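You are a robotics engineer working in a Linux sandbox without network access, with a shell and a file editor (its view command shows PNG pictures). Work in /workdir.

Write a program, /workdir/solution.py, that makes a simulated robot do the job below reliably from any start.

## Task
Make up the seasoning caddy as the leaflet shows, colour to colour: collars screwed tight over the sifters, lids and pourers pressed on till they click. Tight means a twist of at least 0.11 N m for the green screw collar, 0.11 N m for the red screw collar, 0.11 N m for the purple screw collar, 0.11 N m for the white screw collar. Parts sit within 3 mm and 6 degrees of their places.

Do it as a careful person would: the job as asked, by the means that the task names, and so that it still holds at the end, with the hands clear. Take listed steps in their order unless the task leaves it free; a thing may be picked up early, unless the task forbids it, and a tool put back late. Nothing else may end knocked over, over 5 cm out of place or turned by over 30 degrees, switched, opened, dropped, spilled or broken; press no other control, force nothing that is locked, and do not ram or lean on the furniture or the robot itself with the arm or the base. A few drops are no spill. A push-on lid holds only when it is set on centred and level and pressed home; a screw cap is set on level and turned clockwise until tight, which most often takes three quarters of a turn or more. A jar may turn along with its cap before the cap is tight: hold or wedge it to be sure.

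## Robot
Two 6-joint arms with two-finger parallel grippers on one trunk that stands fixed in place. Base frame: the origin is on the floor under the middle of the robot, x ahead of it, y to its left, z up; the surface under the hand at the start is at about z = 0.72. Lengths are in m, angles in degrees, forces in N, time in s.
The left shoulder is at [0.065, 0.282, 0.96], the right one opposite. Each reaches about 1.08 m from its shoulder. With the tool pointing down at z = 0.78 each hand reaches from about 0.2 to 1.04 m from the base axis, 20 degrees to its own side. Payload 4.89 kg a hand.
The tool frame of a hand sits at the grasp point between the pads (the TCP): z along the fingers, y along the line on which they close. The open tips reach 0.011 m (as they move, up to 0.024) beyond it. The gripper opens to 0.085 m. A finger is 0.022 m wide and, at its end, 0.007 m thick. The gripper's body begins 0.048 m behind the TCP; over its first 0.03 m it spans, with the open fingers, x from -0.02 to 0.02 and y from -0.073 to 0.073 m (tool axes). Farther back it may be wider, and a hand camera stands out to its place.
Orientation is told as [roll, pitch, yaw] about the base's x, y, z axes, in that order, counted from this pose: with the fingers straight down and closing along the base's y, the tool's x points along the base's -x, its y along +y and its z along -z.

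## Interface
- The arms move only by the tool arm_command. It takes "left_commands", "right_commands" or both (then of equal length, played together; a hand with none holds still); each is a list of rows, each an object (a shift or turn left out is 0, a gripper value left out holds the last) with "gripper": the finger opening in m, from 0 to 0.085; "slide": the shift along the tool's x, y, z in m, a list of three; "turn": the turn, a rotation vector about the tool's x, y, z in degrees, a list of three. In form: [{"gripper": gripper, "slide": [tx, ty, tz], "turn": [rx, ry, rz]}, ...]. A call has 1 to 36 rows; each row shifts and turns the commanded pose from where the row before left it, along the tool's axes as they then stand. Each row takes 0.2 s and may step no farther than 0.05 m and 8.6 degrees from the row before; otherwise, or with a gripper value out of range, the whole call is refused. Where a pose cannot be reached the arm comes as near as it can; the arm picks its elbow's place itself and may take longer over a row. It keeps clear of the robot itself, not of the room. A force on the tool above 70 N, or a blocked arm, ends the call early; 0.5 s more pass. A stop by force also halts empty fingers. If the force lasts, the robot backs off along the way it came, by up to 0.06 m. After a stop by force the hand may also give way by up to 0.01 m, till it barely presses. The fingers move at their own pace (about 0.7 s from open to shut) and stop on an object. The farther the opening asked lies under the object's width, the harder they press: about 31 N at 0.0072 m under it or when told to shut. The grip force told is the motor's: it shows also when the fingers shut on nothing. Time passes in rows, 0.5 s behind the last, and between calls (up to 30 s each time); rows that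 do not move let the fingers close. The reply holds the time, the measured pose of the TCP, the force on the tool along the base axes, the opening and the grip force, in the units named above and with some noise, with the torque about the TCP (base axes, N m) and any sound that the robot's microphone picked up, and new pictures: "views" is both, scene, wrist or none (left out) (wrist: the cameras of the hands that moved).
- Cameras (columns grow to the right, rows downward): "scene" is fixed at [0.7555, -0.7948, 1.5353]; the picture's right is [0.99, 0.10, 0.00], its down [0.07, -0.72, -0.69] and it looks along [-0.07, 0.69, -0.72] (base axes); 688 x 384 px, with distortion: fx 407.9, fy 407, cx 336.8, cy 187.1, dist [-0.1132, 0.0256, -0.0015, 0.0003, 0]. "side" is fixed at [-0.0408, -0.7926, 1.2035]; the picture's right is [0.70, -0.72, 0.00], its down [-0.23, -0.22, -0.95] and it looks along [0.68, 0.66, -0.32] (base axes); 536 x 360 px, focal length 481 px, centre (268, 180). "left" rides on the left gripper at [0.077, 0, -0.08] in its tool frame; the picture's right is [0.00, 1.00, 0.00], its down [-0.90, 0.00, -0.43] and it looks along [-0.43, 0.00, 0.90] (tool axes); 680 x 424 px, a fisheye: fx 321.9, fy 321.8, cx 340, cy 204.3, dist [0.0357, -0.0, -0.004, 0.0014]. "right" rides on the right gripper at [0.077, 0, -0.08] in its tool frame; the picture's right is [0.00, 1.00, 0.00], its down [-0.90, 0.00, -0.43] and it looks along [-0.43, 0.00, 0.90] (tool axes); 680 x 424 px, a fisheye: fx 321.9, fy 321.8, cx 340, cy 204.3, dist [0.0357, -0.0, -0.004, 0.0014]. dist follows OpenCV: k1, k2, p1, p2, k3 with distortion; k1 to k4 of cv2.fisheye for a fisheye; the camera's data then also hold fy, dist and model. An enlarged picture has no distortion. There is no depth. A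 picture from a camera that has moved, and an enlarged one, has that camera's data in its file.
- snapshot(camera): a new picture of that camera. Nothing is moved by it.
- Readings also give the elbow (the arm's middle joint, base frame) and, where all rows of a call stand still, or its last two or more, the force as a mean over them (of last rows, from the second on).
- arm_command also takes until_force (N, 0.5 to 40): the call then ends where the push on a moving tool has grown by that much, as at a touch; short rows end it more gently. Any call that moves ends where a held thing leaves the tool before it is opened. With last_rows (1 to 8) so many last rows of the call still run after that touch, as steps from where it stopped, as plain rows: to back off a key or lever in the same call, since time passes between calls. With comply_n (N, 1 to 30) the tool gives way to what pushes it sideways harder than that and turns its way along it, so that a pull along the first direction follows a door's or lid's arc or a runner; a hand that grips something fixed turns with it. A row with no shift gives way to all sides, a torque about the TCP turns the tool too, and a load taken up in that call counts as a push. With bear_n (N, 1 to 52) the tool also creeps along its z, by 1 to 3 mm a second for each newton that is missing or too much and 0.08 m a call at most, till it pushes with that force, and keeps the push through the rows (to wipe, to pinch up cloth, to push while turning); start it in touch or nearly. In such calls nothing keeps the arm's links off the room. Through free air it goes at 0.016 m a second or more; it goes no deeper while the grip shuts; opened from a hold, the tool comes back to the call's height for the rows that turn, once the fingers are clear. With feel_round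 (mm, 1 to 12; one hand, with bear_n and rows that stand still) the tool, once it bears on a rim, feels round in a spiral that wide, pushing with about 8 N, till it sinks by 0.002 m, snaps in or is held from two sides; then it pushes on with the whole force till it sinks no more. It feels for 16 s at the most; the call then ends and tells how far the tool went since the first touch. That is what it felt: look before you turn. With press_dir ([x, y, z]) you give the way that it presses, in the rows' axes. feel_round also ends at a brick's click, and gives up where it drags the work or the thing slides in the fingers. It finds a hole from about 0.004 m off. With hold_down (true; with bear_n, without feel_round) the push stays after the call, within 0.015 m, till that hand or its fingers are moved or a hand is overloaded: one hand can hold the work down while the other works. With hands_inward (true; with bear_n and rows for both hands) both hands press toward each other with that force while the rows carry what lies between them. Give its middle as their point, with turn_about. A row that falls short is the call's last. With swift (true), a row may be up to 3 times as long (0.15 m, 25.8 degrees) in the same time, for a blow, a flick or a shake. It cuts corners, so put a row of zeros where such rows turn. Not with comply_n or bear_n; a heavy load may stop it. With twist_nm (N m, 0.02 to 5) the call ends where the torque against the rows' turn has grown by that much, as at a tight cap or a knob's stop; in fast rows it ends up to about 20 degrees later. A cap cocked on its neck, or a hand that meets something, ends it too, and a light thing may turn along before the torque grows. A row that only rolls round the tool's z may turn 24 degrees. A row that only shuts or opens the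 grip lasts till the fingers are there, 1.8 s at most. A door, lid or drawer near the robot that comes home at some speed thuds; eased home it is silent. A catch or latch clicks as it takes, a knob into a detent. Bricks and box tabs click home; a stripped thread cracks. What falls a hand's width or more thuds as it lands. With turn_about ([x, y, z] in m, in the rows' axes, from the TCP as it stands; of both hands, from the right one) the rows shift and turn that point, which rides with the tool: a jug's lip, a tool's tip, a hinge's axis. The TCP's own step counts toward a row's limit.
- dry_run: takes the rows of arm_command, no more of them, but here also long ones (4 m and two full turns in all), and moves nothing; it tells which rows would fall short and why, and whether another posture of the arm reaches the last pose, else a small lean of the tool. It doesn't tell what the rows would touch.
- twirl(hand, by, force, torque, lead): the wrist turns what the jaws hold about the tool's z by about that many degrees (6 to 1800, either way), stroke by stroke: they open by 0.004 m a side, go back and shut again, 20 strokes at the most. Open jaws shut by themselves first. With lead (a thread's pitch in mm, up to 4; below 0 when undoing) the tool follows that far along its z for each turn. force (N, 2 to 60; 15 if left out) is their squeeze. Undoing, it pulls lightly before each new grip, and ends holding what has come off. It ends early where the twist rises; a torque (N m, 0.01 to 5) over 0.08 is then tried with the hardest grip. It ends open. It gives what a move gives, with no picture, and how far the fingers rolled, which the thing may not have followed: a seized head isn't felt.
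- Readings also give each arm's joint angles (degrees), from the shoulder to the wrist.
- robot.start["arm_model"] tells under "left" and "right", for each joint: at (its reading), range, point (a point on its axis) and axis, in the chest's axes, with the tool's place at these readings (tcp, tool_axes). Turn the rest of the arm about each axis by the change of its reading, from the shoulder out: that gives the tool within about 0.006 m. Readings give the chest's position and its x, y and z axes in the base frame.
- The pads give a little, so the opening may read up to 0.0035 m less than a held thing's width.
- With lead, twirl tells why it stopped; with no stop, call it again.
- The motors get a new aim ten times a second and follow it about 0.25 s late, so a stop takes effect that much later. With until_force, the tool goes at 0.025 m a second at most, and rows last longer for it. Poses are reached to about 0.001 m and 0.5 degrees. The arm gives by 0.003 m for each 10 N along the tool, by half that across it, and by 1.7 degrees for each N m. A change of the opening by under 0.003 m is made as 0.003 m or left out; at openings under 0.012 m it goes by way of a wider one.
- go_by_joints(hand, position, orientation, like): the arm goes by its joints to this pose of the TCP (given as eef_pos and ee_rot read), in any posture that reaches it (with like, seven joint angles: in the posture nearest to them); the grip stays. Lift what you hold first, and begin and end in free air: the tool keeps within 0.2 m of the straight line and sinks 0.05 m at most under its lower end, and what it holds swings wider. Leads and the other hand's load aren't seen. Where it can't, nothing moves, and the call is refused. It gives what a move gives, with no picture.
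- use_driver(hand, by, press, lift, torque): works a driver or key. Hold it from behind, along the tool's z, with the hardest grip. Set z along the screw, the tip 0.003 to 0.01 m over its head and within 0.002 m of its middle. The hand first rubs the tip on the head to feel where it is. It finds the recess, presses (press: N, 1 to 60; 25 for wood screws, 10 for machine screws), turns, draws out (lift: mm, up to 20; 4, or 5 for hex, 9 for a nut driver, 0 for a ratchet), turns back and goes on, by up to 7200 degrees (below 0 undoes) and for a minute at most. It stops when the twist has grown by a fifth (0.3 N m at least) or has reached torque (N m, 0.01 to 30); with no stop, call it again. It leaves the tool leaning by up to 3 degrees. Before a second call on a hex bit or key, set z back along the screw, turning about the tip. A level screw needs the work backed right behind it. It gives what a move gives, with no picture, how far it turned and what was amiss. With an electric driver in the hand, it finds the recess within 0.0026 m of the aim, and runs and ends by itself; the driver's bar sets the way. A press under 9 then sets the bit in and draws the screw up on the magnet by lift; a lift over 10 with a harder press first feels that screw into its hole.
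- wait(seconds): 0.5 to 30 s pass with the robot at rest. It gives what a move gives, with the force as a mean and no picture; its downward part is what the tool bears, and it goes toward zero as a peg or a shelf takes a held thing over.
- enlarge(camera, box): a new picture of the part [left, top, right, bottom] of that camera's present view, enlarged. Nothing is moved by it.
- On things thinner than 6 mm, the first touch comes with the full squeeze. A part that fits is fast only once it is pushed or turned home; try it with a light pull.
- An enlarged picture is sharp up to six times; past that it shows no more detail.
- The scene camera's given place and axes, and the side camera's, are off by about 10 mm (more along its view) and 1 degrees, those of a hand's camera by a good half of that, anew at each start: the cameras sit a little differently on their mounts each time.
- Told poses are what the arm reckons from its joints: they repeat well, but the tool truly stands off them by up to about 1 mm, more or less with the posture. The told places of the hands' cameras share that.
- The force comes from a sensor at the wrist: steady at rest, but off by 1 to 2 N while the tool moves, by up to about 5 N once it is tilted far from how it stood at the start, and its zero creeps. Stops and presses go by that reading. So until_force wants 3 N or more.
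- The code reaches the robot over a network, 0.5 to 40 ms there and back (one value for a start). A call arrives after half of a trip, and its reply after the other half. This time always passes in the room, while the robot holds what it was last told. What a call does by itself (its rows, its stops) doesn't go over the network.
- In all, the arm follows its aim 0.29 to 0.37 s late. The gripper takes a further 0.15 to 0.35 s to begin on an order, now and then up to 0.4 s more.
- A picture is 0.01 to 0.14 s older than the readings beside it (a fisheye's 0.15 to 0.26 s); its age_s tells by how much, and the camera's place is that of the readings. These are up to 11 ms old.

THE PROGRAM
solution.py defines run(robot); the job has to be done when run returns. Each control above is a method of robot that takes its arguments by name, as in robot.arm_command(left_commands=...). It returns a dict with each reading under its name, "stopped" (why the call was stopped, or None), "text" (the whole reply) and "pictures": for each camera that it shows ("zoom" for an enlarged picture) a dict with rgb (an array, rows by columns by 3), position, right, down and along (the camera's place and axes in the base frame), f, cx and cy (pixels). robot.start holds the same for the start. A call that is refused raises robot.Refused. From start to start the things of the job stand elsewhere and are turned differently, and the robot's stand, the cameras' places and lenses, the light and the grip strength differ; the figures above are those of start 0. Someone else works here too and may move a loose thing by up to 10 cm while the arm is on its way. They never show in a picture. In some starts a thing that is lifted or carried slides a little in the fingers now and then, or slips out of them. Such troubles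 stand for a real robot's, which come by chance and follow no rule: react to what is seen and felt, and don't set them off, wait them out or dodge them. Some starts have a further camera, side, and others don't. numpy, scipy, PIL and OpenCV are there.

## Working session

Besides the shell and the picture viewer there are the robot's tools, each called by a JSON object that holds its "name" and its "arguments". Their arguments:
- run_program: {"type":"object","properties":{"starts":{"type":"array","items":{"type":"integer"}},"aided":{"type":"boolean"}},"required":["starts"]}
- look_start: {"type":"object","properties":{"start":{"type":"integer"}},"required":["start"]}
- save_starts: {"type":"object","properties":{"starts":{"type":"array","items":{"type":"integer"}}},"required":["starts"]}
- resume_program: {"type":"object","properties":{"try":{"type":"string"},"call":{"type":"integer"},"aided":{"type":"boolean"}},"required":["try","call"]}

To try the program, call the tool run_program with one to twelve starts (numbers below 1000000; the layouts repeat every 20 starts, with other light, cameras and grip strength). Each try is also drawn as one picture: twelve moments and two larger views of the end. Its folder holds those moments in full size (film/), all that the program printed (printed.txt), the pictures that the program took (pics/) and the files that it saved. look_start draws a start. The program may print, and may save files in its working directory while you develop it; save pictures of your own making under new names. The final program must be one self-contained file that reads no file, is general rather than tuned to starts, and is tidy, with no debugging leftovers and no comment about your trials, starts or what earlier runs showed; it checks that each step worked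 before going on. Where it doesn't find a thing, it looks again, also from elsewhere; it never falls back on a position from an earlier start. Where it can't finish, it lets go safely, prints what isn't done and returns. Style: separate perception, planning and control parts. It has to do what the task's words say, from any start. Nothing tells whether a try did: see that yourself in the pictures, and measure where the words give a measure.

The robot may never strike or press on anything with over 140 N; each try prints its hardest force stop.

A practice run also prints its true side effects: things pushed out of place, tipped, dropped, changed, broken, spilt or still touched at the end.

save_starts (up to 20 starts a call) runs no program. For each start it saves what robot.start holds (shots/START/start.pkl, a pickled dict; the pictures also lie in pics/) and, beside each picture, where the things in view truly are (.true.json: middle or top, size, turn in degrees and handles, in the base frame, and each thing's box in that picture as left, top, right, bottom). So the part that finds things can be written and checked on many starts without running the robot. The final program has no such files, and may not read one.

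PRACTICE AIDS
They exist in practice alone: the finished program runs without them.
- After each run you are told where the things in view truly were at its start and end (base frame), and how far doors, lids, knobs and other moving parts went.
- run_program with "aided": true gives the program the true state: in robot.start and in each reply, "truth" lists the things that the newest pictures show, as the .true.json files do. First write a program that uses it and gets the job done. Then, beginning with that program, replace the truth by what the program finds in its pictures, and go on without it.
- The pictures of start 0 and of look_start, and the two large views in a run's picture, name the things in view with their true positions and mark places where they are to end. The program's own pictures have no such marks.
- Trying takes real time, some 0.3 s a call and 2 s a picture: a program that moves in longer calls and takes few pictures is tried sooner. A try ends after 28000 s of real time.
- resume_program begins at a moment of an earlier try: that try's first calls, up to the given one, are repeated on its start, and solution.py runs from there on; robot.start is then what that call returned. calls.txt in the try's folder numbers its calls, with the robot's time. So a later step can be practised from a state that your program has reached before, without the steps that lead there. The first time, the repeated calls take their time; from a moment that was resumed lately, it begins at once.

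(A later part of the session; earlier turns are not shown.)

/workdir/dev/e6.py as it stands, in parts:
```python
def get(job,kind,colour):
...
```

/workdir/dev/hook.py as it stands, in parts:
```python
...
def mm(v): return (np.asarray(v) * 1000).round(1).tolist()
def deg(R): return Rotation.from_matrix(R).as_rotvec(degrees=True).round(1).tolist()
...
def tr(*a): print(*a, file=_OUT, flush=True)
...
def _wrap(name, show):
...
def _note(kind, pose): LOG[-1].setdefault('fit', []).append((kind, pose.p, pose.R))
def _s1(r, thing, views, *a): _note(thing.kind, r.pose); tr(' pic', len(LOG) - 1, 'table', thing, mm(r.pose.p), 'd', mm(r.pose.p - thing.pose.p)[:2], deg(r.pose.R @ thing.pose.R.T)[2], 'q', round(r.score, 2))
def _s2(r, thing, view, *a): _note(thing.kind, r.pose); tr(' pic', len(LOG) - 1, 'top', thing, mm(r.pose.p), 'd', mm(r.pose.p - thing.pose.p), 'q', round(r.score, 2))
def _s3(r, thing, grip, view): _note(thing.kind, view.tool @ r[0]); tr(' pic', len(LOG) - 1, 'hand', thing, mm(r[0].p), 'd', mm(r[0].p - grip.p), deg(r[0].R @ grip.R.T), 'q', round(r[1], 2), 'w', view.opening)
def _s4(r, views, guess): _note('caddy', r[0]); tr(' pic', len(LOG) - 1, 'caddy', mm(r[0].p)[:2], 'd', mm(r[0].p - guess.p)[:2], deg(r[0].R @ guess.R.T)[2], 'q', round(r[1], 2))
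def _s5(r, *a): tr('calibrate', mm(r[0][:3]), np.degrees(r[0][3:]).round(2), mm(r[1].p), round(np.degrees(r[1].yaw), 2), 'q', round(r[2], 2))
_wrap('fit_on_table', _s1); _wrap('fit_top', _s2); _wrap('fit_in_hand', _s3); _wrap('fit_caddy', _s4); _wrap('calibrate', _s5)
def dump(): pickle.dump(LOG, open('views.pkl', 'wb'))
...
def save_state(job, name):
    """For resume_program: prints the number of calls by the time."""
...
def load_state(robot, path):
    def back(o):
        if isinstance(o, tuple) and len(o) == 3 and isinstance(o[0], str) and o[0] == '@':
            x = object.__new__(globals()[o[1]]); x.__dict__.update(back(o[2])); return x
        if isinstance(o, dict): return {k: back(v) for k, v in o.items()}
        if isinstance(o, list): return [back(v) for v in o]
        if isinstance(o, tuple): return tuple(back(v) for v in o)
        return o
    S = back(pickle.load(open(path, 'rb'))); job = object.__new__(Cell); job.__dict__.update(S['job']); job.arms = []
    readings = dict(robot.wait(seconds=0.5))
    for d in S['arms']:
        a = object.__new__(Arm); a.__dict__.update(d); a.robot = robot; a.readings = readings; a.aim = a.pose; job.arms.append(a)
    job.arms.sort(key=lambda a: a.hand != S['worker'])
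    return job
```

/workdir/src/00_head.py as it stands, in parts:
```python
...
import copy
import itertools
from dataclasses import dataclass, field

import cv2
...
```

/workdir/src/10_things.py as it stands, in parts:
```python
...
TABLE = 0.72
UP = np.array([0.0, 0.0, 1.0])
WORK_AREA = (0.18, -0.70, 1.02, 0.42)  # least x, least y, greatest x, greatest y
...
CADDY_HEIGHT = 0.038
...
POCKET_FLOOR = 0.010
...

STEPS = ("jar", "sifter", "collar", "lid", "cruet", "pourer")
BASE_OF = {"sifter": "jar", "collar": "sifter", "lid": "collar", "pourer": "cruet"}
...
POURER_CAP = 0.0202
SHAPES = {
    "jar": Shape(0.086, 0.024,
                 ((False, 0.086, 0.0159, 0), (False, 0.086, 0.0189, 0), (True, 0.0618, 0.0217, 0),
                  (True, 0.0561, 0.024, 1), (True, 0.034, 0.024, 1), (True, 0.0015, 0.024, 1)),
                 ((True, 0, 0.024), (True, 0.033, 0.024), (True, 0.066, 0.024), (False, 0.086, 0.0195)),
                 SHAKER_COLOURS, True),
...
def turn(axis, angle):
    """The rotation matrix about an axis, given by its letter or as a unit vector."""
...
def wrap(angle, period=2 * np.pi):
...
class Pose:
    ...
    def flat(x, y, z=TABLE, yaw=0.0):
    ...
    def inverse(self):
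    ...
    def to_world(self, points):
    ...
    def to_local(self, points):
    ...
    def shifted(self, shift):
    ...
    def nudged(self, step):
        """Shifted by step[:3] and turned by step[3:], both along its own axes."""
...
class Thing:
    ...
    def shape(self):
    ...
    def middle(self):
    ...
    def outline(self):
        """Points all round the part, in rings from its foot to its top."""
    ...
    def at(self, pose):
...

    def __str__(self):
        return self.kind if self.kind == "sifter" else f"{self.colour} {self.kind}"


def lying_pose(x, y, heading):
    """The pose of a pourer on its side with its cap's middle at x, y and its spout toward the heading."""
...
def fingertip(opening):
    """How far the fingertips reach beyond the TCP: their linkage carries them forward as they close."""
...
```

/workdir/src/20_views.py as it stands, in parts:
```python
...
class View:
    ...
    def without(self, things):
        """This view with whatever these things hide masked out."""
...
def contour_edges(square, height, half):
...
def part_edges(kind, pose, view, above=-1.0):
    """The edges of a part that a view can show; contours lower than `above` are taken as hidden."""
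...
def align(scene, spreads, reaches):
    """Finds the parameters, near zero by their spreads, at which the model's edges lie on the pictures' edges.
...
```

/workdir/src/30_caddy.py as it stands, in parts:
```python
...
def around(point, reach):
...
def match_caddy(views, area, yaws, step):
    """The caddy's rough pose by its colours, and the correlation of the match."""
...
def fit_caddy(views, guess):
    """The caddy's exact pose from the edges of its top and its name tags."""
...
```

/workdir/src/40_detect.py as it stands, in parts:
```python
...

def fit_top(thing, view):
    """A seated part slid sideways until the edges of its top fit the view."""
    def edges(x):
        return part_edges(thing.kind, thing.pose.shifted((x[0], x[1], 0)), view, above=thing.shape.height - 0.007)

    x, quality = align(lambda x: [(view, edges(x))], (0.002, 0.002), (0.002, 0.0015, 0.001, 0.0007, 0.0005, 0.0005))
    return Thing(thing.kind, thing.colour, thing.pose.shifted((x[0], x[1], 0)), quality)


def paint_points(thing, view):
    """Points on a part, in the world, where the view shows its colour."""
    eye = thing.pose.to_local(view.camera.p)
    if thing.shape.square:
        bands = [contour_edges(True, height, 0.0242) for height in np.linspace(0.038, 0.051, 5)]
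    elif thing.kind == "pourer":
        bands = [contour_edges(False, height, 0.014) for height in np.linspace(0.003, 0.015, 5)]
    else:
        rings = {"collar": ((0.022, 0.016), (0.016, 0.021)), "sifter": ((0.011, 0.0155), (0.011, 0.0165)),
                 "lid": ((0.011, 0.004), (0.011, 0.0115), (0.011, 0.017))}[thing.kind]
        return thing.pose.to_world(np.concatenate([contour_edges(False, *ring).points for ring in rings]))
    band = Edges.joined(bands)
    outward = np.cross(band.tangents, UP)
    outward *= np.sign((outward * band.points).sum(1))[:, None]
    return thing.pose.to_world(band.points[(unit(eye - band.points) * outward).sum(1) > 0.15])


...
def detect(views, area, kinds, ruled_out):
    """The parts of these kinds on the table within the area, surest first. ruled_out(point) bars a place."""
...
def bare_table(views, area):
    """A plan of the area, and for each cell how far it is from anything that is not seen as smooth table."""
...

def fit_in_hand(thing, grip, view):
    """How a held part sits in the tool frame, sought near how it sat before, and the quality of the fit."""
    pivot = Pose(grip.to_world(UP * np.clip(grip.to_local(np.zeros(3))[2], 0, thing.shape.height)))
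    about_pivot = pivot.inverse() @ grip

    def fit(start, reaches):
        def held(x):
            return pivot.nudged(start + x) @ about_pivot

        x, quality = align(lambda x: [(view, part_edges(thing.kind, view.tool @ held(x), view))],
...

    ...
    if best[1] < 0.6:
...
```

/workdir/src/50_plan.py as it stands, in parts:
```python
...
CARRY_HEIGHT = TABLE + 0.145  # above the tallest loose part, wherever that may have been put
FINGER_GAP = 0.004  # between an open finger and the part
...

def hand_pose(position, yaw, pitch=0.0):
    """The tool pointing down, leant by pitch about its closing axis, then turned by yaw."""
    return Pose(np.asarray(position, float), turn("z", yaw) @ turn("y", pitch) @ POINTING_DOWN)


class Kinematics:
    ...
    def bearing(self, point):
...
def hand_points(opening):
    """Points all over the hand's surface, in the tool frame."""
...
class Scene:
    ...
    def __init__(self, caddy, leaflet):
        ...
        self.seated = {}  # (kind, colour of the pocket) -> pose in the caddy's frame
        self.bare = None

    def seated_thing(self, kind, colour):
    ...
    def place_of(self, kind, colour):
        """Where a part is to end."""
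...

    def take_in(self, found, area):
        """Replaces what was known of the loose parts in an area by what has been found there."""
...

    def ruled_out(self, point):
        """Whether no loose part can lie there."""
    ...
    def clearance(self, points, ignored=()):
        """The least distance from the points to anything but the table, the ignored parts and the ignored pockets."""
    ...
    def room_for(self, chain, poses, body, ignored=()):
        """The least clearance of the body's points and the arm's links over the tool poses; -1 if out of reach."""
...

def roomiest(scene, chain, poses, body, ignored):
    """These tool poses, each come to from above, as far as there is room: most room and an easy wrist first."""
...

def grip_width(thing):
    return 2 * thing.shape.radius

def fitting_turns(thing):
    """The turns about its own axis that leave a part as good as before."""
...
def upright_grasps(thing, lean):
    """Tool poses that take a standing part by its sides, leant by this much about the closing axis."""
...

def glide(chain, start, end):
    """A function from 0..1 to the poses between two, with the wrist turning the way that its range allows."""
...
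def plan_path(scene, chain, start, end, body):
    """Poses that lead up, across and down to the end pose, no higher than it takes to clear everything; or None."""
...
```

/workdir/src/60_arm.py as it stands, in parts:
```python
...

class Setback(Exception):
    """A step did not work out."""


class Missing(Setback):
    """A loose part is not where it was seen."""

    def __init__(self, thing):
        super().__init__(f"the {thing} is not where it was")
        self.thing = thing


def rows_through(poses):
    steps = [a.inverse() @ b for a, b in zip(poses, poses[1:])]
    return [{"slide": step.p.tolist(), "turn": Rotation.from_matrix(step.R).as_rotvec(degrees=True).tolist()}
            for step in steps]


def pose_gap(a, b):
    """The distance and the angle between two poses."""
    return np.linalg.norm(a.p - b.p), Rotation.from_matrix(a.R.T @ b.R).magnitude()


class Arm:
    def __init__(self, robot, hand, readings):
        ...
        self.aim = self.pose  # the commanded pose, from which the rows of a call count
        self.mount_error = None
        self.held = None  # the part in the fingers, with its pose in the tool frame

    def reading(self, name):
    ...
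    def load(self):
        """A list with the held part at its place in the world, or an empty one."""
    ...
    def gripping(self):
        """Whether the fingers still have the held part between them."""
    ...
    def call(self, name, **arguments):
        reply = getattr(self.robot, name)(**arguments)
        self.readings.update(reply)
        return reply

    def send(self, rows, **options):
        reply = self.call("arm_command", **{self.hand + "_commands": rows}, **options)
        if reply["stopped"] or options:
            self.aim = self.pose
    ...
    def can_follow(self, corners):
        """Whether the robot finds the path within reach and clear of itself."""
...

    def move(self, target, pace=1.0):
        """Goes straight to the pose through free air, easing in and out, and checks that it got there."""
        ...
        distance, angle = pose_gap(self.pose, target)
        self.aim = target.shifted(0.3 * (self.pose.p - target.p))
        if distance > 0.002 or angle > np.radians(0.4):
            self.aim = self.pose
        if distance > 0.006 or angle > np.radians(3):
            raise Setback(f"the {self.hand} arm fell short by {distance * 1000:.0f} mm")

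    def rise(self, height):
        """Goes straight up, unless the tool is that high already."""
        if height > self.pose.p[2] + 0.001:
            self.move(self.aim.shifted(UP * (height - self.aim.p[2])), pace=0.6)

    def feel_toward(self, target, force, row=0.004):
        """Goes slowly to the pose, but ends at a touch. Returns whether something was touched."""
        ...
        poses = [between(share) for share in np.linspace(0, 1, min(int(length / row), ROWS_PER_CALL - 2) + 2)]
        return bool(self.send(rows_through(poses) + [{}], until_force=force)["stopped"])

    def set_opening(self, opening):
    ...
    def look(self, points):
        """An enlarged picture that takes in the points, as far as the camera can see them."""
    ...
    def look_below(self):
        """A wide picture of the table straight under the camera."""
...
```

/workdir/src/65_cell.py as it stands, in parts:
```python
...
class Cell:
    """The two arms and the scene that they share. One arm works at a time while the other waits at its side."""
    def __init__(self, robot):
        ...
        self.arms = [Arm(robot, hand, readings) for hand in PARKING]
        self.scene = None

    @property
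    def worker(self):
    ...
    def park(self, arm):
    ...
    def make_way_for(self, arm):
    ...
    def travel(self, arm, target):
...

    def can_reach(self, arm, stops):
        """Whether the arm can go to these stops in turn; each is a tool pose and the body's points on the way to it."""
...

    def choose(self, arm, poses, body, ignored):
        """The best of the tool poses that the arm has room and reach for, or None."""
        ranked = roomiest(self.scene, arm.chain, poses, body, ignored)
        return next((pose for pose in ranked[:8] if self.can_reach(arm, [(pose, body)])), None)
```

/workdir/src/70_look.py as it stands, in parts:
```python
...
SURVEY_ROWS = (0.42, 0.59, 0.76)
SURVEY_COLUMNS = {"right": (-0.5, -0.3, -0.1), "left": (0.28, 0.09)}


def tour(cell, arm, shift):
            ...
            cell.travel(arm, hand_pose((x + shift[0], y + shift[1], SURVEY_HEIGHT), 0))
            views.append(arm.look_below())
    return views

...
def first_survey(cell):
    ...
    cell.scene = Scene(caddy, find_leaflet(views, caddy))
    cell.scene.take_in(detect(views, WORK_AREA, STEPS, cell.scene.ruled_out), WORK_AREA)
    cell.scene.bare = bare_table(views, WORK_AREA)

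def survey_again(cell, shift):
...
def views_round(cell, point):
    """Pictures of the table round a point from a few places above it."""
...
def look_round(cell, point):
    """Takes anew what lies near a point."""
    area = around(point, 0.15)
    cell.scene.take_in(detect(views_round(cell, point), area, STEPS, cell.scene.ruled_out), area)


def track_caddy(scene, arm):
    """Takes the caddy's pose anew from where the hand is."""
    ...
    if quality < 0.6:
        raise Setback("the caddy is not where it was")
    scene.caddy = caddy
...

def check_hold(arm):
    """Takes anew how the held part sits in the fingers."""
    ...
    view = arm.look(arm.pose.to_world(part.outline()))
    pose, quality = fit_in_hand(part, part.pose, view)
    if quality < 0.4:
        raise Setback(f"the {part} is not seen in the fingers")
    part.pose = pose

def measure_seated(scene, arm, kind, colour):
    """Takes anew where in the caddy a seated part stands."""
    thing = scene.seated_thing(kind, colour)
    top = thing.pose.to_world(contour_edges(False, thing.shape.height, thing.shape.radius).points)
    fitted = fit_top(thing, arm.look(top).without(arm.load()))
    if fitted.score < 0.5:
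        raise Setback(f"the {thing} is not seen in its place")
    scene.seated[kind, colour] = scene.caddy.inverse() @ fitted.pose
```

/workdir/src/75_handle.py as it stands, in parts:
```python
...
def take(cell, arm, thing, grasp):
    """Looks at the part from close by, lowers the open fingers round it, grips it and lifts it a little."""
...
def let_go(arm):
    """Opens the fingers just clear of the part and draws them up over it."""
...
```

View /workdir/v/a.png

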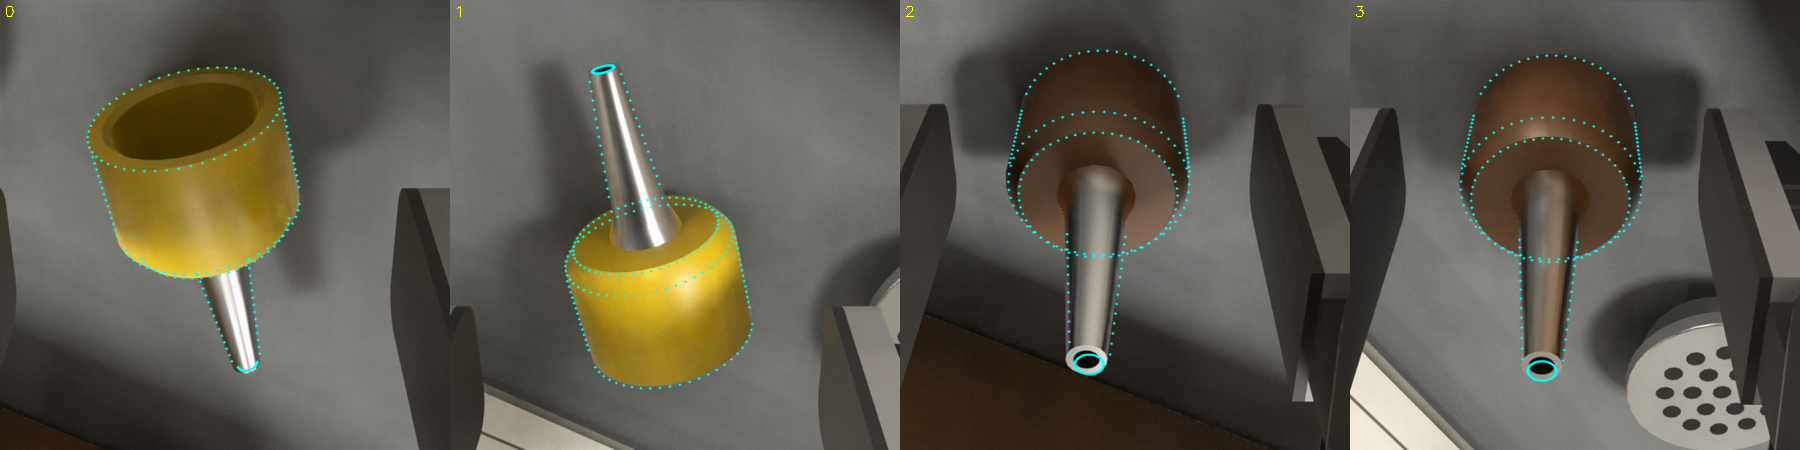

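```bash
cd /workdir; python3 - <<'E'
def sub(p,a,b,n=1):
    s=open(p).read(); assert s.count(a)>=1,(p,a); open(p,'w').write(s.replace(a,b))
def cut(p,a,b,new):
    s=open(p).read(); i=s.index(a); j=s.index(b,i) if b else len(s); open(p,'w').write(s[:i]+new+s[j:])

# things
sub('src/10_things.py','''    def __str__(self):
        return self.kind if''','''    def resting(self, spot, R):
        """This part as it would rest on the table with its middle over the spot, turned to R."""
        turned = self.at(Pose(np.zeros(3), R))
        return self.at(Pose(np.append(spot - turned.middle[:2], TABLE - turned.outline()[:, 2].min()), R))

    def __str__(self):
        return self.kind if''')

# perception
cut('src/40_detect.py','def fit_top(','def paint_points','''def fit_seated(thing, view, above):
    """A seated part slid and turned until its edges, from this height on it upward, fit the view."""
    def pose(x):
        return thing.pose.nudged((x[0], x[1], 0, 0, 0, x[2]))

    x, quality = align(lambda x: [(view, part_edges(thing.kind, pose(x), view, above))],
                       (0.002, 0.002, 0.08 * (thing.shape.square and above < thing.shape.height / 2)),
                       (0.002, 0.0015, 0.001, 0.0007, 0.0005, 0.0005))
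    return Thing(thing.kind, thing.colour, pose(x), quality)


''')
cut('src/40_detect.py','def fit_in_hand(',None,'''def fit_in_hand(thing, view):
    """How a held part sits in the tool frame, sought near how it sat before, and the quality of the fit.

    One picture tells little about depth and tilt, so these are left as they were unless it shows a clear change.
    """
    grip = thing.pose
    pivot = Pose(grip.to_world(UP * np.clip(grip.to_local(np.zeros(3))[2], 0, thing.shape.height)))
    about_pivot = pivot.inverse() @ grip
    free = np.array([0.003, 0.001, 0.003, 0.01, 0.05, 0.01 * (thing.shape.square or abs(grip.R[2, 2]) < 0.9)])

    def held(x):
        return pivot.nudged(x) @ about_pivot

    def fit(start, spreads, reach):
        x, quality = align(lambda x: [(view, part_edges(thing.kind, view.tool @ held(start + x), view))], spreads,
                           (reach, 0.002, 0.0015, 0.001, 0.0007, 0.0005))
        return start + x, quality

    steady = fit(np.zeros(6), free * (1, 1, 0, 0, 0, 1), 0.002)
    best = fit(np.zeros(6), free, 0.002)
    if best[1] < 0.65:
        for along, down, tilt in itertools.product((0, -0.004, 0.004), (0, 0.004, 0.009, -0.004), (0, -0.15, 0.15)):
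            other = fit(np.array([along, 0, down, 0, tilt, 0]), free, 0.003)
            best = other if other[1] > best[1] + 0.04 else best
    slight = abs(best[0][2]) < 0.0012 and abs(best[0][4]) < np.radians(2.5)
    x, quality = steady if steady[1] > best[1] - (0.1 if slight else 0.0) else best
    return held(x), quality


''')

# planning
cut('src/50_plan.py','    def take_in(','    def ruled_out','''    def take_in(self, found):
        """Adds newly seen loose parts; they replace whatever was thought to lie at their places."""
        self.loose = found + [thing for thing in self.loose
                              if all(np.hypot(*(thing.middle - other.middle)[:2]) > 0.03 for other in found)]

    def write_off(self, thing):
        """Drops a part that a close look did not bear out, and doubts whatever is seen in its place later."""
        self.loose = [other for other in self.loose if other is not thing]
        self.doubted.append(thing)

    def likeliest(self, kind, colour):
        """The loose part that is most surely of this kind and fits this colour, or None."""
        def sureness(thing):
            doubts = sum(other.kind == kind and np.linalg.norm(other.middle - thing.middle) < 0.02 for other in self.doubted)
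            return thing.score - 0.3 * doubts - np.maximum(np.linalg.norm(thing.middle - self.caddy.p) - 0.3, 0)

        fitting = [thing for thing in self.loose if thing.kind == kind and thing.colour in (colour, "grey")]
        return max(fitting, key=sureness, default=None)

    def mark_spots(self, plan, bareness):
        """Notes where parts can be put down: on bare table, in among the things that were seen to lie on it."""
        corners = [thing.middle[:2] for thing in self.loose if thing.score > 0.9] + [self.caddy.p[:2]]
        hull = cv2.convexHull(np.float32(corners))
        cells = [(row, column) for row, column in zip(*np.nonzero(bareness > 0.035)) if row % 8 == column % 8 == 0]
        self.spots = [np.array(plan.place(*cell)) for cell in cells
                      if cv2.pointPolygonTest(hull, plan.place(*cell), True) > 0.02]

    def ruled_out''' .replace('    def ruled_out',''))
sub('src/50_plan.py','''        self.bare = None
''','''        self.doubted = []
        self.spots = []
''')
cut('src/50_plan.py','def roomiest(','def grip_width','''def roomiest(scene, chain, poses, body, ignored, twist=0.0):
    """These tool poses, each come to from above, as far as there is room: most room first, then the wrist nearest to
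    this twist from straight."""
    ranked = []
    for pose in poses:
        lowest = pose.to_world(body)[:, 2].min()
        stops = [pose.shifted(UP * rise) for rise in (max(CARRY_HEIGHT - lowest, 0.07), 0.06, 0.025, 0)]
        room = scene.room_for(chain, stops, body, ignored) if lowest > TABLE + 0.001 else 0
        if room > 0.002:
            ranked.append((min(room, 0.012) - 0.0012 * abs(wrap(pose.yaw - chain.bearing(pose.p) - twist)), pose))
    return [pose for _, pose in sorted(ranked, key=lambda entry: -entry[0])]


def free_spots(scene, chains):
    """Places at which to put a part down, well within the reach of these arms: most room first, and well spread."""
    def merit(spot):
        room = scene.clearance(np.array([[*spot, TABLE + 0.005]]))
        strain = sum(max(abs(np.linalg.norm(spot - chain.base[:2]) - 0.55) - 0.12, 0) for chain in chains)
        return min(room, 0.1) - 0.5 * strain if room > 0.045 else -np.inf

    chosen = []
    for value, spot in sorted(((merit(spot), spot) for spot in scene.spots), key=lambda entry: -entry[0]):
        if value > -np.inf and all(np.linalg.norm(spot - other) > 0.05 for other in chosen):
            chosen.append(spot)
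    return chosen[:12]


''')
sub('src/50_plan.py','''def fitting_turns(thing):''','''def open_hand(thing):
    """Points over the hand as it is opened to go round a part."""
    return hand_points(grip_width(thing) + 2 * FINGER_GAP)


def fitting_turns(thing):''')
sub('src/50_plan.py','''def glide(chain''','''def lying_grasps(thing, leans):
    """Tool poses that take a lying pourer across its cap, leant toward its spout by these angles."""
    heading = np.arctan2(thing.pose.R[1, 2], thing.pose.R[0, 2])
    grasps = []
    for lean, (about, sign) in itertools.product(leans, ((0, 1), (np.pi, -1))):
        tool = hand_pose(thing.pose.to_world(UP * 0.0125), heading + about, sign * lean)
        overlap = 0.003 if abs(lean) > 0.5 else 0.006
        grasps.append(tool.shifted((overlap - fingertip(grip_width(thing))) * tool.R[:, 2]))
    return grasps


def ways_to_bring(thing):
    """Ways to move a part that cannot be taken from straight above, best first.

    Each is a list of grasps and the attitude to put it down in. A lying pourer is taken aslant, so that a quarter
    turn of the hand stands it up; where there is no room for that, it is first laid elsewhere.
    """
    if not thing.lying:
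        return [(upright_grasps(thing, lean), thing.pose.R) for lean in np.radians((0, 15, -15, 30, -30, 42))]
    return [(lying_grasps(thing, STANDING_UP_LEANS), np.eye(3))] + [
        (lying_grasps(thing, np.radians(leans)), thing.pose.R) for leans in ((0,), (20, -20), (-40,))]


def glide(chain''')
sub('src/50_plan.py','''

def hand_pose(''','''STANDING_UP_LEANS = np.radians((55, 35))


def hand_pose(''')

# arm
sub('src/60_arm.py','''        self.readings.update(reply)
''','''        self.readings.update(reply)
        self.heard += " ".join(line for line in reply["text"].splitlines() if line.startswith("heard"))
''')
sub('src/60_arm.py','''        self.mount_error = None
''','''        self.mount_error = None
        self.heard = ""  # the sounds of its calls since this was last emptied
''')
sub('src/60_arm.py','if reply["stopped"] or options:','if reply["stopped"]:')
sub('src/60_arm.py','''    def move(self, target, pace=1.0):''','''    def move(self, target, pace=1.0, corrections=1):''')
sub('src/60_arm.py','''        if distance > 0.006 or angle > np.radians(3):
            raise Setback(f"the {self.hand} arm fell short by {distance * 1000:.0f} mm")
''','''        if distance > 0.003 or angle > np.radians(2):
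            if not corrections:
                raise Setback(f"the {self.hand} arm fell short by {distance * 1000:.0f} mm")
            self.move(target, pace, corrections - 1)
''')
sub('src/60_arm.py','''        return bool(self.send(rows_through(poses) + [{}], until_force=force)["stopped"])
''','''        self.aim = target
        return bool(self.send(rows_through(poses) + [{}], until_force=force)["stopped"])

    def twirl(self, degrees, torque):
        """Screws what is between the fingers by that much at most. Returns whether the twist rose to the torque."""
        reply = self.call("twirl", hand=self.hand, by=degrees, force=20, torque=torque,
                          lead=float(np.sign(degrees)) * THREAD_PITCH * 1000)
        self.aim = self.pose
        return "rose to the torque" in reply["text"]
''')
sub('src/10_things.py','''STEPS = ("jar"''','''THREAD_PITCH = 0.003
THREAD_TRAVEL = 0.006  # from where a collar first rests on its jar to where it is tight
STEPS = ("jar"''')

# cell
cut('src/65_cell.py','    def can_reach(',None,'''    def choose(self, arm, poses, body, ignored):
        """The best of the tool poses that the arm has room and reach for, or None."""
        for pose in roomiest(self.scene, arm.chain, poses, body, ignored, self.twist)[:8]:
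            self.make_way_for(arm)
            path = plan_path(self.scene, arm.chain, arm.pose, pose, body)
            if path and arm.can_follow(path):
                return pose
        return None


''')
sub('src/65_cell.py','''        self.scene = None
''','''        self.scene = None
        self.twist = 0.0  # the turn of the wrist to prefer, so that a new attempt comes from another side
''')

# looking
sub('src/70_look.py','''    cell.scene.take_in(detect(views, WORK_AREA, STEPS, cell.scene.ruled_out), WORK_AREA)
    cell.scene.bare = bare_table(views, WORK_AREA)''','''    cell.scene.take_in(detect(views, WORK_AREA, STEPS, cell.scene.ruled_out))
    cell.scene.mark_spots(*bare_table(views, WORK_AREA))''')
sub('src/70_look.py','cell.scene.ruled_out), WORK_AREA)','cell.scene.ruled_out))')
sub('src/70_look.py','''    area = around(point, 0.15)
    cell.scene.take_in(detect(views_round(cell, point), area, STEPS, cell.scene.ruled_out), area)
''','''    views = views_round(cell, point)
    if views:
        cell.scene.take_in(detect(views, around(point, 0.17), STEPS, cell.scene.ruled_out))


def find(cell, kind, colour):
    """The loose part for this place; the whole table is looked over again if none is known."""
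    for shift in SURVEY_SHIFTS:
        if cell.scene.likeliest(kind, colour) is None:
            survey_again(cell, shift)
    thing = cell.scene.likeliest(kind, colour)
    if thing is None:
        raise Stuck(f"no {kind} for the {colour} place is to be seen")
    return thing


def find_caddy(cell):
    """Looks for the caddy in the neighbourhood of where it was."""
    scene = cell.scene
    views = views_round(cell, scene.caddy.p)
    rough, _ = match_caddy(views, around(scene.caddy.p, 0.3), scene.caddy.yaw + np.radians(np.arange(-60, 61, 4)), 0.004)
    rough, _ = match_caddy(views, around(rough.p, 0.19), rough.yaw + np.radians(np.arange(-4, 5)), 0.002)
    hiding = [Thing(kind, colour, rough @ pose) for (kind, colour), pose in scene.seated.items()]
    caddy, quality = fit_caddy([view.without(hiding) for view in views], rough)
    if quality > 0.6:
        scene.caddy = caddy
''')
sub('src/70_look.py','''                views.append(arm.look_below())
                break''','''                views.append(arm.look_below().without(arm.load()))
                break''')
sub('src/70_look.py','''"left": (0.28, 0.09)}
''','''"left": (0.28, 0.09)}
SURVEY_SHIFTS = ((0.03, 0.08), (-0.04, -0.07))
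''')
sub('src/70_look.py','''        raise Setback("the caddy is not where it was")''','''        raise CaddyMoved("the caddy is not where it was")''')
sub('src/70_look.py','fit_in_hand(part, part.pose, view)','fit_in_hand(part, view)')
sub('src/70_look.py','''        raise Setback(f"the {part} is not seen in the fingers")''','''        raise BadHold(f"the {part} has shifted in the fingers")''')
cut('src/70_look.py','def measure_seated(',None,'''def measure_seated(scene, arm, kind, colour):
    """Takes anew where in the caddy a seated part stands, by its top. Returns whether it is seen there."""
    thing = scene.seated_thing(kind, colour)
    top = POURER_CAP if kind == "pourer" else thing.shape.height
    view = arm.look(thing.pose.to_world(contour_edges(False, top, thing.shape.radius).points)).without(arm.load())
    fitted = fit_seated(thing, view, above=-1 if kind in ("lid", "pourer") else top - 0.007)
    if fitted.score > 0.5:
        scene.seated[kind, colour] = scene.caddy.inverse() @ fitted.pose
    return fitted.score > 0.5


def jar_skew(scene, arm, colour):
    """How far a seated jar is turned from square in its pocket, by its label; None if that is not seen."""
    jar = scene.seated_thing("jar", colour)
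    hiding = [scene.seated_thing(*key) for key in scene.seated if key != ("jar", colour) and key[1] == colour]
    fitted = fit_seated(jar, arm.look(jar.outline()).without(hiding), above=CADDY_HEIGHT - POCKET_FLOOR)
    return wrap(fitted.pose.yaw - scene.caddy.yaw, np.pi / 2) if fitted.score > 0.4 else None


''')
cut('src/60_arm.py','class Setback','def rows_through','''class Setback(Exception):
    """A step did not work out, and may be tried again."""


class Missing(Setback):
    def __init__(self, thing):
        super().__init__(f"the {thing} is not where it was")
        self.thing = thing


class BadHold(Setback):
    """The part has to be put down and taken afresh."""


class CaddyMoved(Setback):
    """The caddy has to be looked for."""


class Stuck(Exception):
    """The job cannot go on."""


''')
E
cat >> src/75_handle.py <<'E'
def put_down(cell, arm, attitude):
    """Sets the held part on a free spot of the table in this attitude, turned so that the worker can go on with it."""
    scene, part, worker = cell.scene, arm.held, cell.worker

    def handy(thing):
        return not thing.lying or roomiest(scene, worker.chain, lying_grasps(thing, STANDING_UP_LEANS), open_hand(thing), [])

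    for spot in free_spots(scene, {arm.chain, worker.chain}):
        rests = [part.resting(spot, turn("z", angle) @ attitude) for angle in np.radians(np.arange(0, 360, 20))]
        tool = cell.choose(arm, [rest.pose @ part.pose.inverse() for rest in rests if handy(rest)], open_hand(part), [])
        if tool:
            break
    else:
        raise Setback(f"no room to put the {part} down")
    rest = tool @ part.pose
    cell.travel(arm, tool.shifted(UP * 0.04))
    if seen_in_hand(arm):
        tool = rest @ part.pose.inverse()
    arm.move(tool.shifted(UP * 0.02))
    arm.feel_toward(tool.shifted(-UP * 0.004), 4, row=0.003)
    if not arm.gripping() or arm.pose.p[2] > tool.p[2] + 0.015:
        raise Setback(f"the {part} did not come down on the table")
    scene.take_in([part.resting(let_go(arm).middle[:2], rest.R)])


def bring(cell, thing):
    """Moves a part a step nearer to standing where the worker can take it from straight above."""
    for (grasps, attitude), arm in itertools.product(ways_to_bring(thing), cell.arms):
        grasp = cell.choose(arm, grasps, open_hand(thing), [thing])
        if grasp:
            take(cell, arm, thing, grasp)
            put_down(cell, arm, attitude)
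            return
    raise Missing(thing)


def pick_up(cell, kind, colour):
    """Ends with the part for this place held upright in the worker's hand."""
    for _ in range(4):
        thing = find(cell, kind, colour)
        grasps = [] if thing.lying else upright_grasps(thing, 0)
        grasp = cell.choose(cell.worker, grasps, open_hand(thing), [thing])
        if grasp:
            take(cell, cell.worker, thing, grasp)
            return
        bring(cell, thing)
    raise Setback(f"the {thing} cannot be brought within reach")


E
cat > src/80_seat.py <<'E'
# ======================================================================================================================
# The job: putting the parts in their places
# ======================================================================================================================

TIGHTENING_TORQUE = 0.25  # N m; a good margin over the twist that counts as tight
TWIRL_OPENING = 0.07
PRESSING_FORCE = 35
PRESSING_OPENINGS = {"collar": 0.029, "lid": 0.016, "pourer": 0.014}  # puts the fingertips on the part's flat top


def screwing_hand():
    """Points over the room that the hand sweeps as it screws."""
    points = hand_points(TWIRL_OPENING)
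    return np.concatenate([points @ turn("z", angle).T for angle in np.radians((-90, -45, 0, 45, 90))])


def line_up(cell, colour):
    """Brings the held part level and exactly over its place, just short of touching. Returns the pose to end in."""
    arm, scene = cell.worker, cell.scene
    part = arm.held
    goal = scene.place_of(part.kind, colour)
    options = [goal.nudged((0, 0, 0, 0, 0, angle)) @ part.pose.inverse() for angle in fitting_turns(part)]
    tool = cell.choose(arm, options, screwing_hand() if part.kind == "collar" else open_hand(part), [colour])
    if tool is None:
        raise BadHold(f"no room to set the {part} in its place")
    turned = goal.inverse() @ tool @ part.pose
    rim = TABLE + CADDY_HEIGHT
    if part.kind in BASE_OF:
        rim = scene.seated_thing(BASE_OF[part.kind], colour).outline()[:, 2].max()

    def tool_at(foot):
        end = scene.place_of(part.kind, colour) @ turned
        return end.shifted(UP * (foot - end.p[2])) @ part.pose.inverse()

    cell.travel(arm, tool_at(max(rim + 0.09, CARRY_HEIGHT + 0.01)))
    track_caddy(scene, arm)
    arm.move(tool_at(rim + 0.055))
    check_hold(arm)
    if part.kind in BASE_OF and not measure_seated(scene, arm, BASE_OF[part.kind], colour):
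        raise Setback(f"the place for the {part} is not seen clearly")
    arm.move(tool_at(rim + 0.007), pace=0.5)
    check_hold(arm)
    arm.move(tool_at(rim + 0.004))
    return tool_at(scene.place_of(part.kind, colour).p[2])


def set_on(cell, colour, force, highest):
    """Lowers the held part onto its place until it touches, which has to be at most this high over its seat."""
    arm = cell.worker
    end = line_up(cell, colour)
    touched = arm.feel_toward(end.shifted(-UP * 0.004), force, row=0.002)
    if not (touched and arm.gripping() and arm.pose.p[2] - end.p[2] < highest):
        raise Setback(f"the {arm.held} did not go into its place")


def note_seated(cell, colour):
    """Notes the held part as seated where it is now."""
    scene = cell.scene
    part, = cell.worker.load()
    seat = Pose.flat(*part.pose.p[:2], scene.place_of(part.kind, colour).p[2], part.pose.yaw)
    scene.seated[part.kind, colour] = scene.caddy.inverse() @ seat


def over_seated(cell, kind, colour, body, twist):
    """A tool pose with which to come down on the middle of a seated part's top."""
    thing = cell.scene.seated_thing(kind, colour)
    top = thing.pose.p + UP * ((POURER_CAP if kind == "pourer" else thing.shape.height) + fingertip(0.02))
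    poses = [hand_pose(top, yaw) for yaw in np.radians(np.arange(0, 360, 20))]
    ranked = roomiest(cell.scene, cell.worker.chain, poses, body, [colour], twist)
    if not ranked:
        raise Setback(f"no room over the {thing}")
    return ranked[0]


def check_seated(cell, kind, colour):
    """Makes sure by eye that a part is in its place, from other sides too if the first look does not show it."""
    arm, scene = cell.worker, cell.scene
    if measure_seated(scene, arm, kind, colour):
        return
    for twist in np.radians((80, -80, 0)):
        cell.travel(arm, over_seated(cell, kind, colour, arm.body(), twist).shifted(UP * 0.09))
        track_caddy(scene, arm)
        if measure_seated(scene, arm, kind, colour):
            return
    thing = scene.seated_thing(kind, colour)
    del scene.seated[kind, colour]
    raise Missing(thing)


def press_top(cell, kind, colour, force):
    """Presses on a seated part with the fingertips. Returns how far its top stands above where it should."""
    arm = cell.worker
    opening = PRESSING_OPENINGS[kind]
    tool = over_seated(cell, kind, colour, hand_points(opening), arm.pose.yaw - arm.chain.bearing(arm.pose.p))
    tool = tool.shifted(UP * (fingertip(opening) - fingertip(0.02)))
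    arm.set_opening(opening)
    arm.move(tool.shifted(UP * (arm.pose.p[2] - tool.p[2])))
    arm.move(tool.shifted(UP * 0.014))
    arm.feel_toward(tool.shifted(-UP * 0.004), 4, row=0.002)
    if force > 4:
        arm.feel_toward(tool.shifted(-UP * 0.022), force, row=0.001)
    proud = arm.pose.p[2] - tool.p[2]
    arm.rise(tool.p[2] + 0.05)
    return proud


def seat_loosely(cell, colour):
    """Stands a jar or cruet in its pocket, or lays a sifter in its jar's mouth."""
    kind = cell.worker.held.kind
    set_on(cell, colour, *((4, 0.002) if kind == "sifter" else (6, 0.004)))
    note_seated(cell, colour)
    let_go(cell.worker)
    check_seated(cell, kind, colour)


def press_on(cell, colour):
    """Presses a lid or pourer on until it clicks: first in the grip, then harder with the fingertips."""
    arm = cell.worker
    part = arm.held
    arm.heard = ""
    set_on(cell, colour, 4, 0.0035 if part.kind == "lid" else 0.008)
    note_seated(cell, colour)
    arm.feel_toward(arm.aim.shifted(-UP * 0.013), 15, row=0.001)
    let_go(arm)
    check_seated(cell, part.kind, colour)
    if not CLICK.search(arm.heard):
        proud = press_top(cell, part.kind, colour, PRESSING_FORCE)
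        if not CLICK.search(arm.heard) and proud > 0.0005:
            take_off(cell, part.kind, colour)
            raise Setback(f"the {part} did not click")


def round_seated(cell, kind, colour, raised=0.0):
    """Brings the open fingers down round a seated part, upright and with room to screw. Returns that part."""
    arm = cell.worker
    thing = cell.scene.seated_thing(kind, colour)
    thing.pose = thing.pose.shifted(UP * raised)
    body = screwing_hand() if kind == "collar" else open_hand(thing)
    twist = arm.pose.yaw - arm.chain.bearing(arm.pose.p)
    grasps = roomiest(cell.scene, arm.chain, upright_grasps(thing, 0), body, [colour], twist)
    if not grasps:
        raise Setback(f"no room for the fingers round the {thing}")
    arm.set_opening(grip_width(thing) + 2 * FINGER_GAP)
    arm.move(grasps[0].shifted(UP * (arm.pose.p[2] - grasps[0].p[2])))
    if arm.feel_toward(grasps[0], 5):
        raise Setback(f"the fingers do not go round the {thing}")
    return thing


def take_off(cell, kind, colour, raised=0.0):
    """Takes a part that sits badly off its base again."""
    arm = cell.worker
    thing = round_seated(cell, kind, colour, raised)
    if kind == "collar":
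        arm.twirl(-1080, TIGHTENING_TORQUE * 4)
    arm.set_opening(grip_width(thing) - 0.009)
    del cell.scene.seated[kind, colour]
    arm.held = thing.at(upright_grasps(thing, 0)[0].inverse() @ thing.pose)


def square_up(cell, colour):
    """Turns a jar back by its collar where tightening has left it askew in its pocket."""
    arm = cell.worker
    for _ in range(3):
        skew = jar_skew(cell.scene, arm, colour)
        if skew is None or abs(skew) < np.radians(2.5):
            return
        collar = round_seated(cell, "collar", colour)
        arm.set_opening(grip_width(collar) - 0.009)
        arm.move(Pose(arm.aim.p, turn("z", -skew) @ arm.aim.R), pace=0.1)
        arm.held = collar.at(arm.pose.inverse() @ collar.pose)
        let_go(arm)


def screw_on(cell, colour):
    """Sets a collar on its jar's thread and screws it down until the twist is reached and it sits at full depth."""
    arm, scene = cell.worker, cell.scene
    set_on(cell, colour, 4, THREAD_TRAVEL + 0.003)
    note_seated(cell, colour)
    scene.seated["collar", colour].p[:2] = scene.seated["sifter", colour].p[:2]
    arm.set_opening(grip_width(arm.held) + 2 * FINGER_GAP)
    arm.held = None
    proud = THREAD_TRAVEL
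    for _ in range(3):
        collar = round_seated(cell, "collar", colour, proud)
        tight = arm.twirl(1260, TIGHTENING_TORQUE)
        arm.rise(collar.outline()[:, 2].max() + 0.055)
        proud = press_top(cell, "collar", colour, 4)
        if tight and proud < 0.0015:
            check_seated(cell, "collar", colour)
            square_up(cell, colour)
            return
    take_off(cell, "collar", colour, proud)
    raise Setback(f"the {colour} collar did not screw down")


SEATING = {"jar": seat_loosely, "sifter": seat_loosely, "collar": screw_on,
           "lid": press_on, "cruet": seat_loosely, "pourer": press_on}


E
cat > src/90_job.py <<'E'
# ======================================================================================================================
# The job: its steps in order, and what to do when one fails
# ======================================================================================================================

PLACES = [(kind, colour) for kind in STEPS for colour in SHAPES[BASE_OF.get(kind, kind) if kind == "sifter" else kind].colours]
ATTEMPT_TWISTS = np.radians((0, 0, 60, -60, 30, -30, 100, -100))


def back_off(arm):
    arm.rise(min(arm.pose.p[2] + 0.06, TABLE + 0.26))


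def lay_aside(cell, arm):
    """Puts the held part down in the attitude that it is nearest to."""
    part, = arm.load()
    heading = np.arctan2(part.pose.R[1, 2], part.pose.R[0, 2])
    put_down(cell, arm, lying_pose(0, 0, heading).R if part.lying else turn("z", part.pose.yaw))


def recover(cell, setback):
    """Gets the hands clear, and what is known of the scene in line with what is there."""
    places = []
    if isinstance(setback, Missing):
        cell.scene.write_off(setback.thing)
        places.append(setback.thing.middle)
    for arm in cell.arms:
        if arm.held and not arm.gripping():
            places.append(arm.load()[0].middle)
            arm.held = None
        back_off(arm)
    if isinstance(setback, CaddyMoved):
        find_caddy(cell)
    for arm in cell.arms:
        if arm.held and (isinstance(setback, BadHold) or arm is not cell.worker or arm.held.pose.R[2, 2] > -0.97):
            lay_aside(cell, arm)
    for place in places:
        look_round(cell, place)


def fill(cell, kind, colour):
    """Gets one part into its place, in as many attempts as there are sides to come from."""
    setback = None
    for cell.twist in ATTEMPT_TWISTS:
        try:
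            if setback:
                recover(cell, setback)
            if cell.worker.held is None:
                pick_up(cell, kind, colour)
            SEATING[kind](cell, colour)
            return
        except Setback as trouble:
            setback = trouble
            print(f"Trying again: {setback}.")
    cell.scene.seated.pop((kind, colour), None)
    raise Stuck(setback)


def withdraw(cell):
    """Puts down whatever is still held and takes both hands out of the way."""
    for arm in cell.arms:
        try:
            back_off(arm)
            if arm.held and arm.gripping():
                lay_aside(cell, arm)
            arm.held = None
            cell.park(arm)
        except (Setback, arm.robot.Refused) as trouble:
            print(f"The {arm.hand} arm could not withdraw: {trouble}.")


def run(robot):
    cell = Cell(robot)
    try:
        first_survey(cell)
        for kind, colour in PLACES:
            fill(cell, kind, colour)
    except (Stuck, Setback, robot.Refused) as trouble:
        print(f"Giving up: {trouble}.")
    withdraw(cell)
    left = [f"{kind} ({colour})" for kind, colour in PLACES if cell.scene is None or (kind, colour) not in cell.scene.seated]
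    print("Not done: " + ", ".join(left) + "." if left else "The caddy is made up.")
E
python3 - <<'E'
def sub(p,a,b,n=1):
    s=open(p).read(); assert s.count(a)>=1,(p,a); open(p,'w').write(s.replace(a,b))
def cut(p,a,b,new):
    s=open(p).read(); i=s.index(a); j=s.index(b,i) if b else len(s); open(p,'w').write(s[:i]+new+s[j:])
cut('src/70_look.py','def check_hold(','def measure_seated','''def seen_in_hand(arm):
    """Takes anew how the held part sits in the fingers. Returns whether the picture shows that."""
    part = arm.held
    if not arm.gripping():
        raise Setback(f"the {part} is not in the fingers")
    pose, quality = fit_in_hand(part, arm.look(arm.pose.to_world(part.outline())))
    if quality > 0.4:
        part.pose = pose
    return quality > 0.4


def check_hold(arm):
    if not seen_in_hand(arm):
        raise BadHold(f"the {arm.held} has shifted in the fingers")


''')
sub('src/00_head.py','import itertools\n','import itertools\nimport re\n')
sub('src/80_seat.py','PRESSING_FORCE = 35\n','PRESSING_FORCE = 35\nCLICK = re.compile("snap|click")\n')
sub('src/90_job.py','SHAPES[BASE_OF.get(kind, kind) if kind == "sifter" else kind].colours]','SHAPES["jar" if kind == "sifter" else kind].colours]')
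sub('dev/hook.py',"_wrap('fit_top', _s2)","_wrap('fit_seated', _s2)")
sub('dev/hook.py',"def _s2(r, thing, view, *a):","def _s2(r, thing, view, *a, **k):")
sub('dev/hook.py',"mm(r.pose.p - thing.pose.p), 'q'","mm(r.pose.p - thing.pose.p)[:2], deg(r.pose.R @ thing.pose.R.T)[2], 'q'")
sub('dev/hook.py',"def _s3(r, thing, grip, view): _note","def _s3(r, thing, view): grip = thing.pose; _note")
sub('dev/hook.py',"a.aim = a.pose;","a.aim = a.pose; a.heard = '';")
E
cat >> dev/hook.py <<'E'
def _step(name):
    f = globals()[name]
    def g(cell, *a, **k):
        tr('#', cell.worker.readings['time_s'], name, *[x.hand if isinstance(x, Arm) else (mm(x.p), round(np.degrees(x.yaw)), 'lean', round(np.degrees(np.arcsin(x.R[2, 0])))) if isinstance(x, Pose) else mm(x) if isinstance(x, np.ndarray) and x.ndim == 1 else '' if isinstance(x, np.ndarray) else x for x in a])
        r = f(cell, *a, **k)
        if name in ('first_survey', 'survey_again', 'look_round'): tr('  loose', len(cell.scene.loose), [f"{t}{'(l)' * int(t.lying)} {t.middle[0]:.3f} {t.middle[1]:.3f} {t.score:.2f}" for t in cell.scene.loose])
        if name == 'press_top': tr('  proud', mm(r))
        if name == 'fill' and a[1] in ('green', 'yellow') or name == 'first_survey': save_state(cell, 's_' + (a[0] if a else 'survey'))
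        return r
    globals()[name] = g
for _n in ('fill', 'take', 'put_down', 'recover', 'look_round', 'survey_again', 'first_survey', 'find_caddy', 'press_top', 'take_off', 'square_up', 'withdraw'): _step(_n)
_run = run
def run(robot):
    try: _run(robot)
    except Exception: traceback.print_exc()
    dump()
def go_on(robot, path):
    try:
        cell = load_state(robot, '/workdir/runs/' + path)
        for k, c in PLACES:
            if (k, c) not in cell.scene.seated: fill(cell, k, c)
        withdraw(cell)
    except Exception: traceback.print_exc()
    dump()
E
./build.sh dev/hook.py
```

```text
(no output)
```

{"name": "run_program", "arguments": {"starts": [0], "aided": true}}

```text
start 0: the program ran to its end; ended at 1505 s after 917 calls; force stops 0; side effects: none; picture: runs/019_start0/film.png
truly, at the start (base frame, m): oak caddy middle [0.615, -0.1, 0.739], turned -90.0 degrees; oregano jar middle [0.474, -0.22, 0.763], turned 74.0 degrees; steel sifter middle [0.673, 0.199, 0.725], turned -31.0 degrees; chilli jar middle [0.753, -0.336, 0.763], turned -19.0 degrees; steel sifter middle [0.442, -0.01, 0.725], turned -55.0 degrees; garlic jar middle [0.773, -0.208, 0.763], turned -98.0 degrees; steel sifter middle [0.853, 0.234, 0.725], turned 13.0 degrees; parmesan jar middle [0.769, -0.082, 0.763], turned -13.0 degrees; steel sifter middle [0.7, 0.275, 0.725], turned -127.0 degrees; oil cruet middle [0.651, -0.412, 0.783], turned 179.0 degrees; vinegar cruet middle [0.879, -0.443, 0.783], turned -153.0 degrees; green screw collar middle [0.686, 0.127, 0.731], turned 156.0 degrees; green shaker lid middle [0.481, 0.203, 0.725], turned -156.0 degrees; red screw collar middle [0.512, 0.094, 0.731], turned 78.0 degrees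; red shaker lid middle [0.863, 0.153, 0.725], turned 10.0 degrees; purple screw collar middle [0.597, 0.083, 0.731], turned 55.0 degrees
truly, at the end (base frame, m): oak caddy middle [0.615, -0.1, 0.739], turned -91.0 degrees; oregano jar middle [0.575, -0.017, 0.773], turned 86.0 degrees; steel sifter middle [0.657, -0.019, 0.813], turned -49.0 degrees; chilli jar middle [0.572, -0.181, 0.773], turned -2.0 degrees; steel sifter middle [0.573, -0.181, 0.813], turned -73.0 degrees; garlic jar middle [0.657, -0.019, 0.773], turned -91.0 degrees; steel sifter middle [0.575, -0.018, 0.813], turned -17.0 degrees; parmesan jar middle [0.654, -0.183, 0.773], turned -1.0 degrees; steel sifter middle [0.654, -0.184, 0.813], turned 172.0 degrees; oil cruet middle [0.651, -0.412, 0.783], turned 179.0 degrees; vinegar cruet middle [0.545, 0.165, 0.783], turned -151.0 degrees; green screw collar middle [0.575, -0.017, 0.817], turned 158.0 degrees; green shaker lid middle [0.575, -0.017, 0.828], turned -176.0 degrees; red screw collar middle [0.572, -0.181, 0.817], turned 55.0 degrees; red shaker lid middle [0.572, -0.181, 0.828], turned -36.0 degrees; purple screw collar middle [0.657, -0.019, 0.817], turned 144.0 degrees
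Trying again: the red jar is not where it was.
Trying again: the red lid is not where it was.
Trying again: the red lid is not where it was.
Trying again: the brown cruet is not where it was.
Trying again: the brown cruet is not where it was.
Trying again: the brown cruet is not where it was.
Trying again: the brown cruet is not where it was.
Trying again: the brown cruet has shifted in the fingers.
Trying again: the brown cruet is not where it was.
Trying again: the brown cruet is not where it was.
Trying again: the brown cruet is not where it was.
Giving up: the brown cruet is not where it was.
Not done: cruet (brown), cruet (yellow), pourer (brown), pourer (yellow).
```

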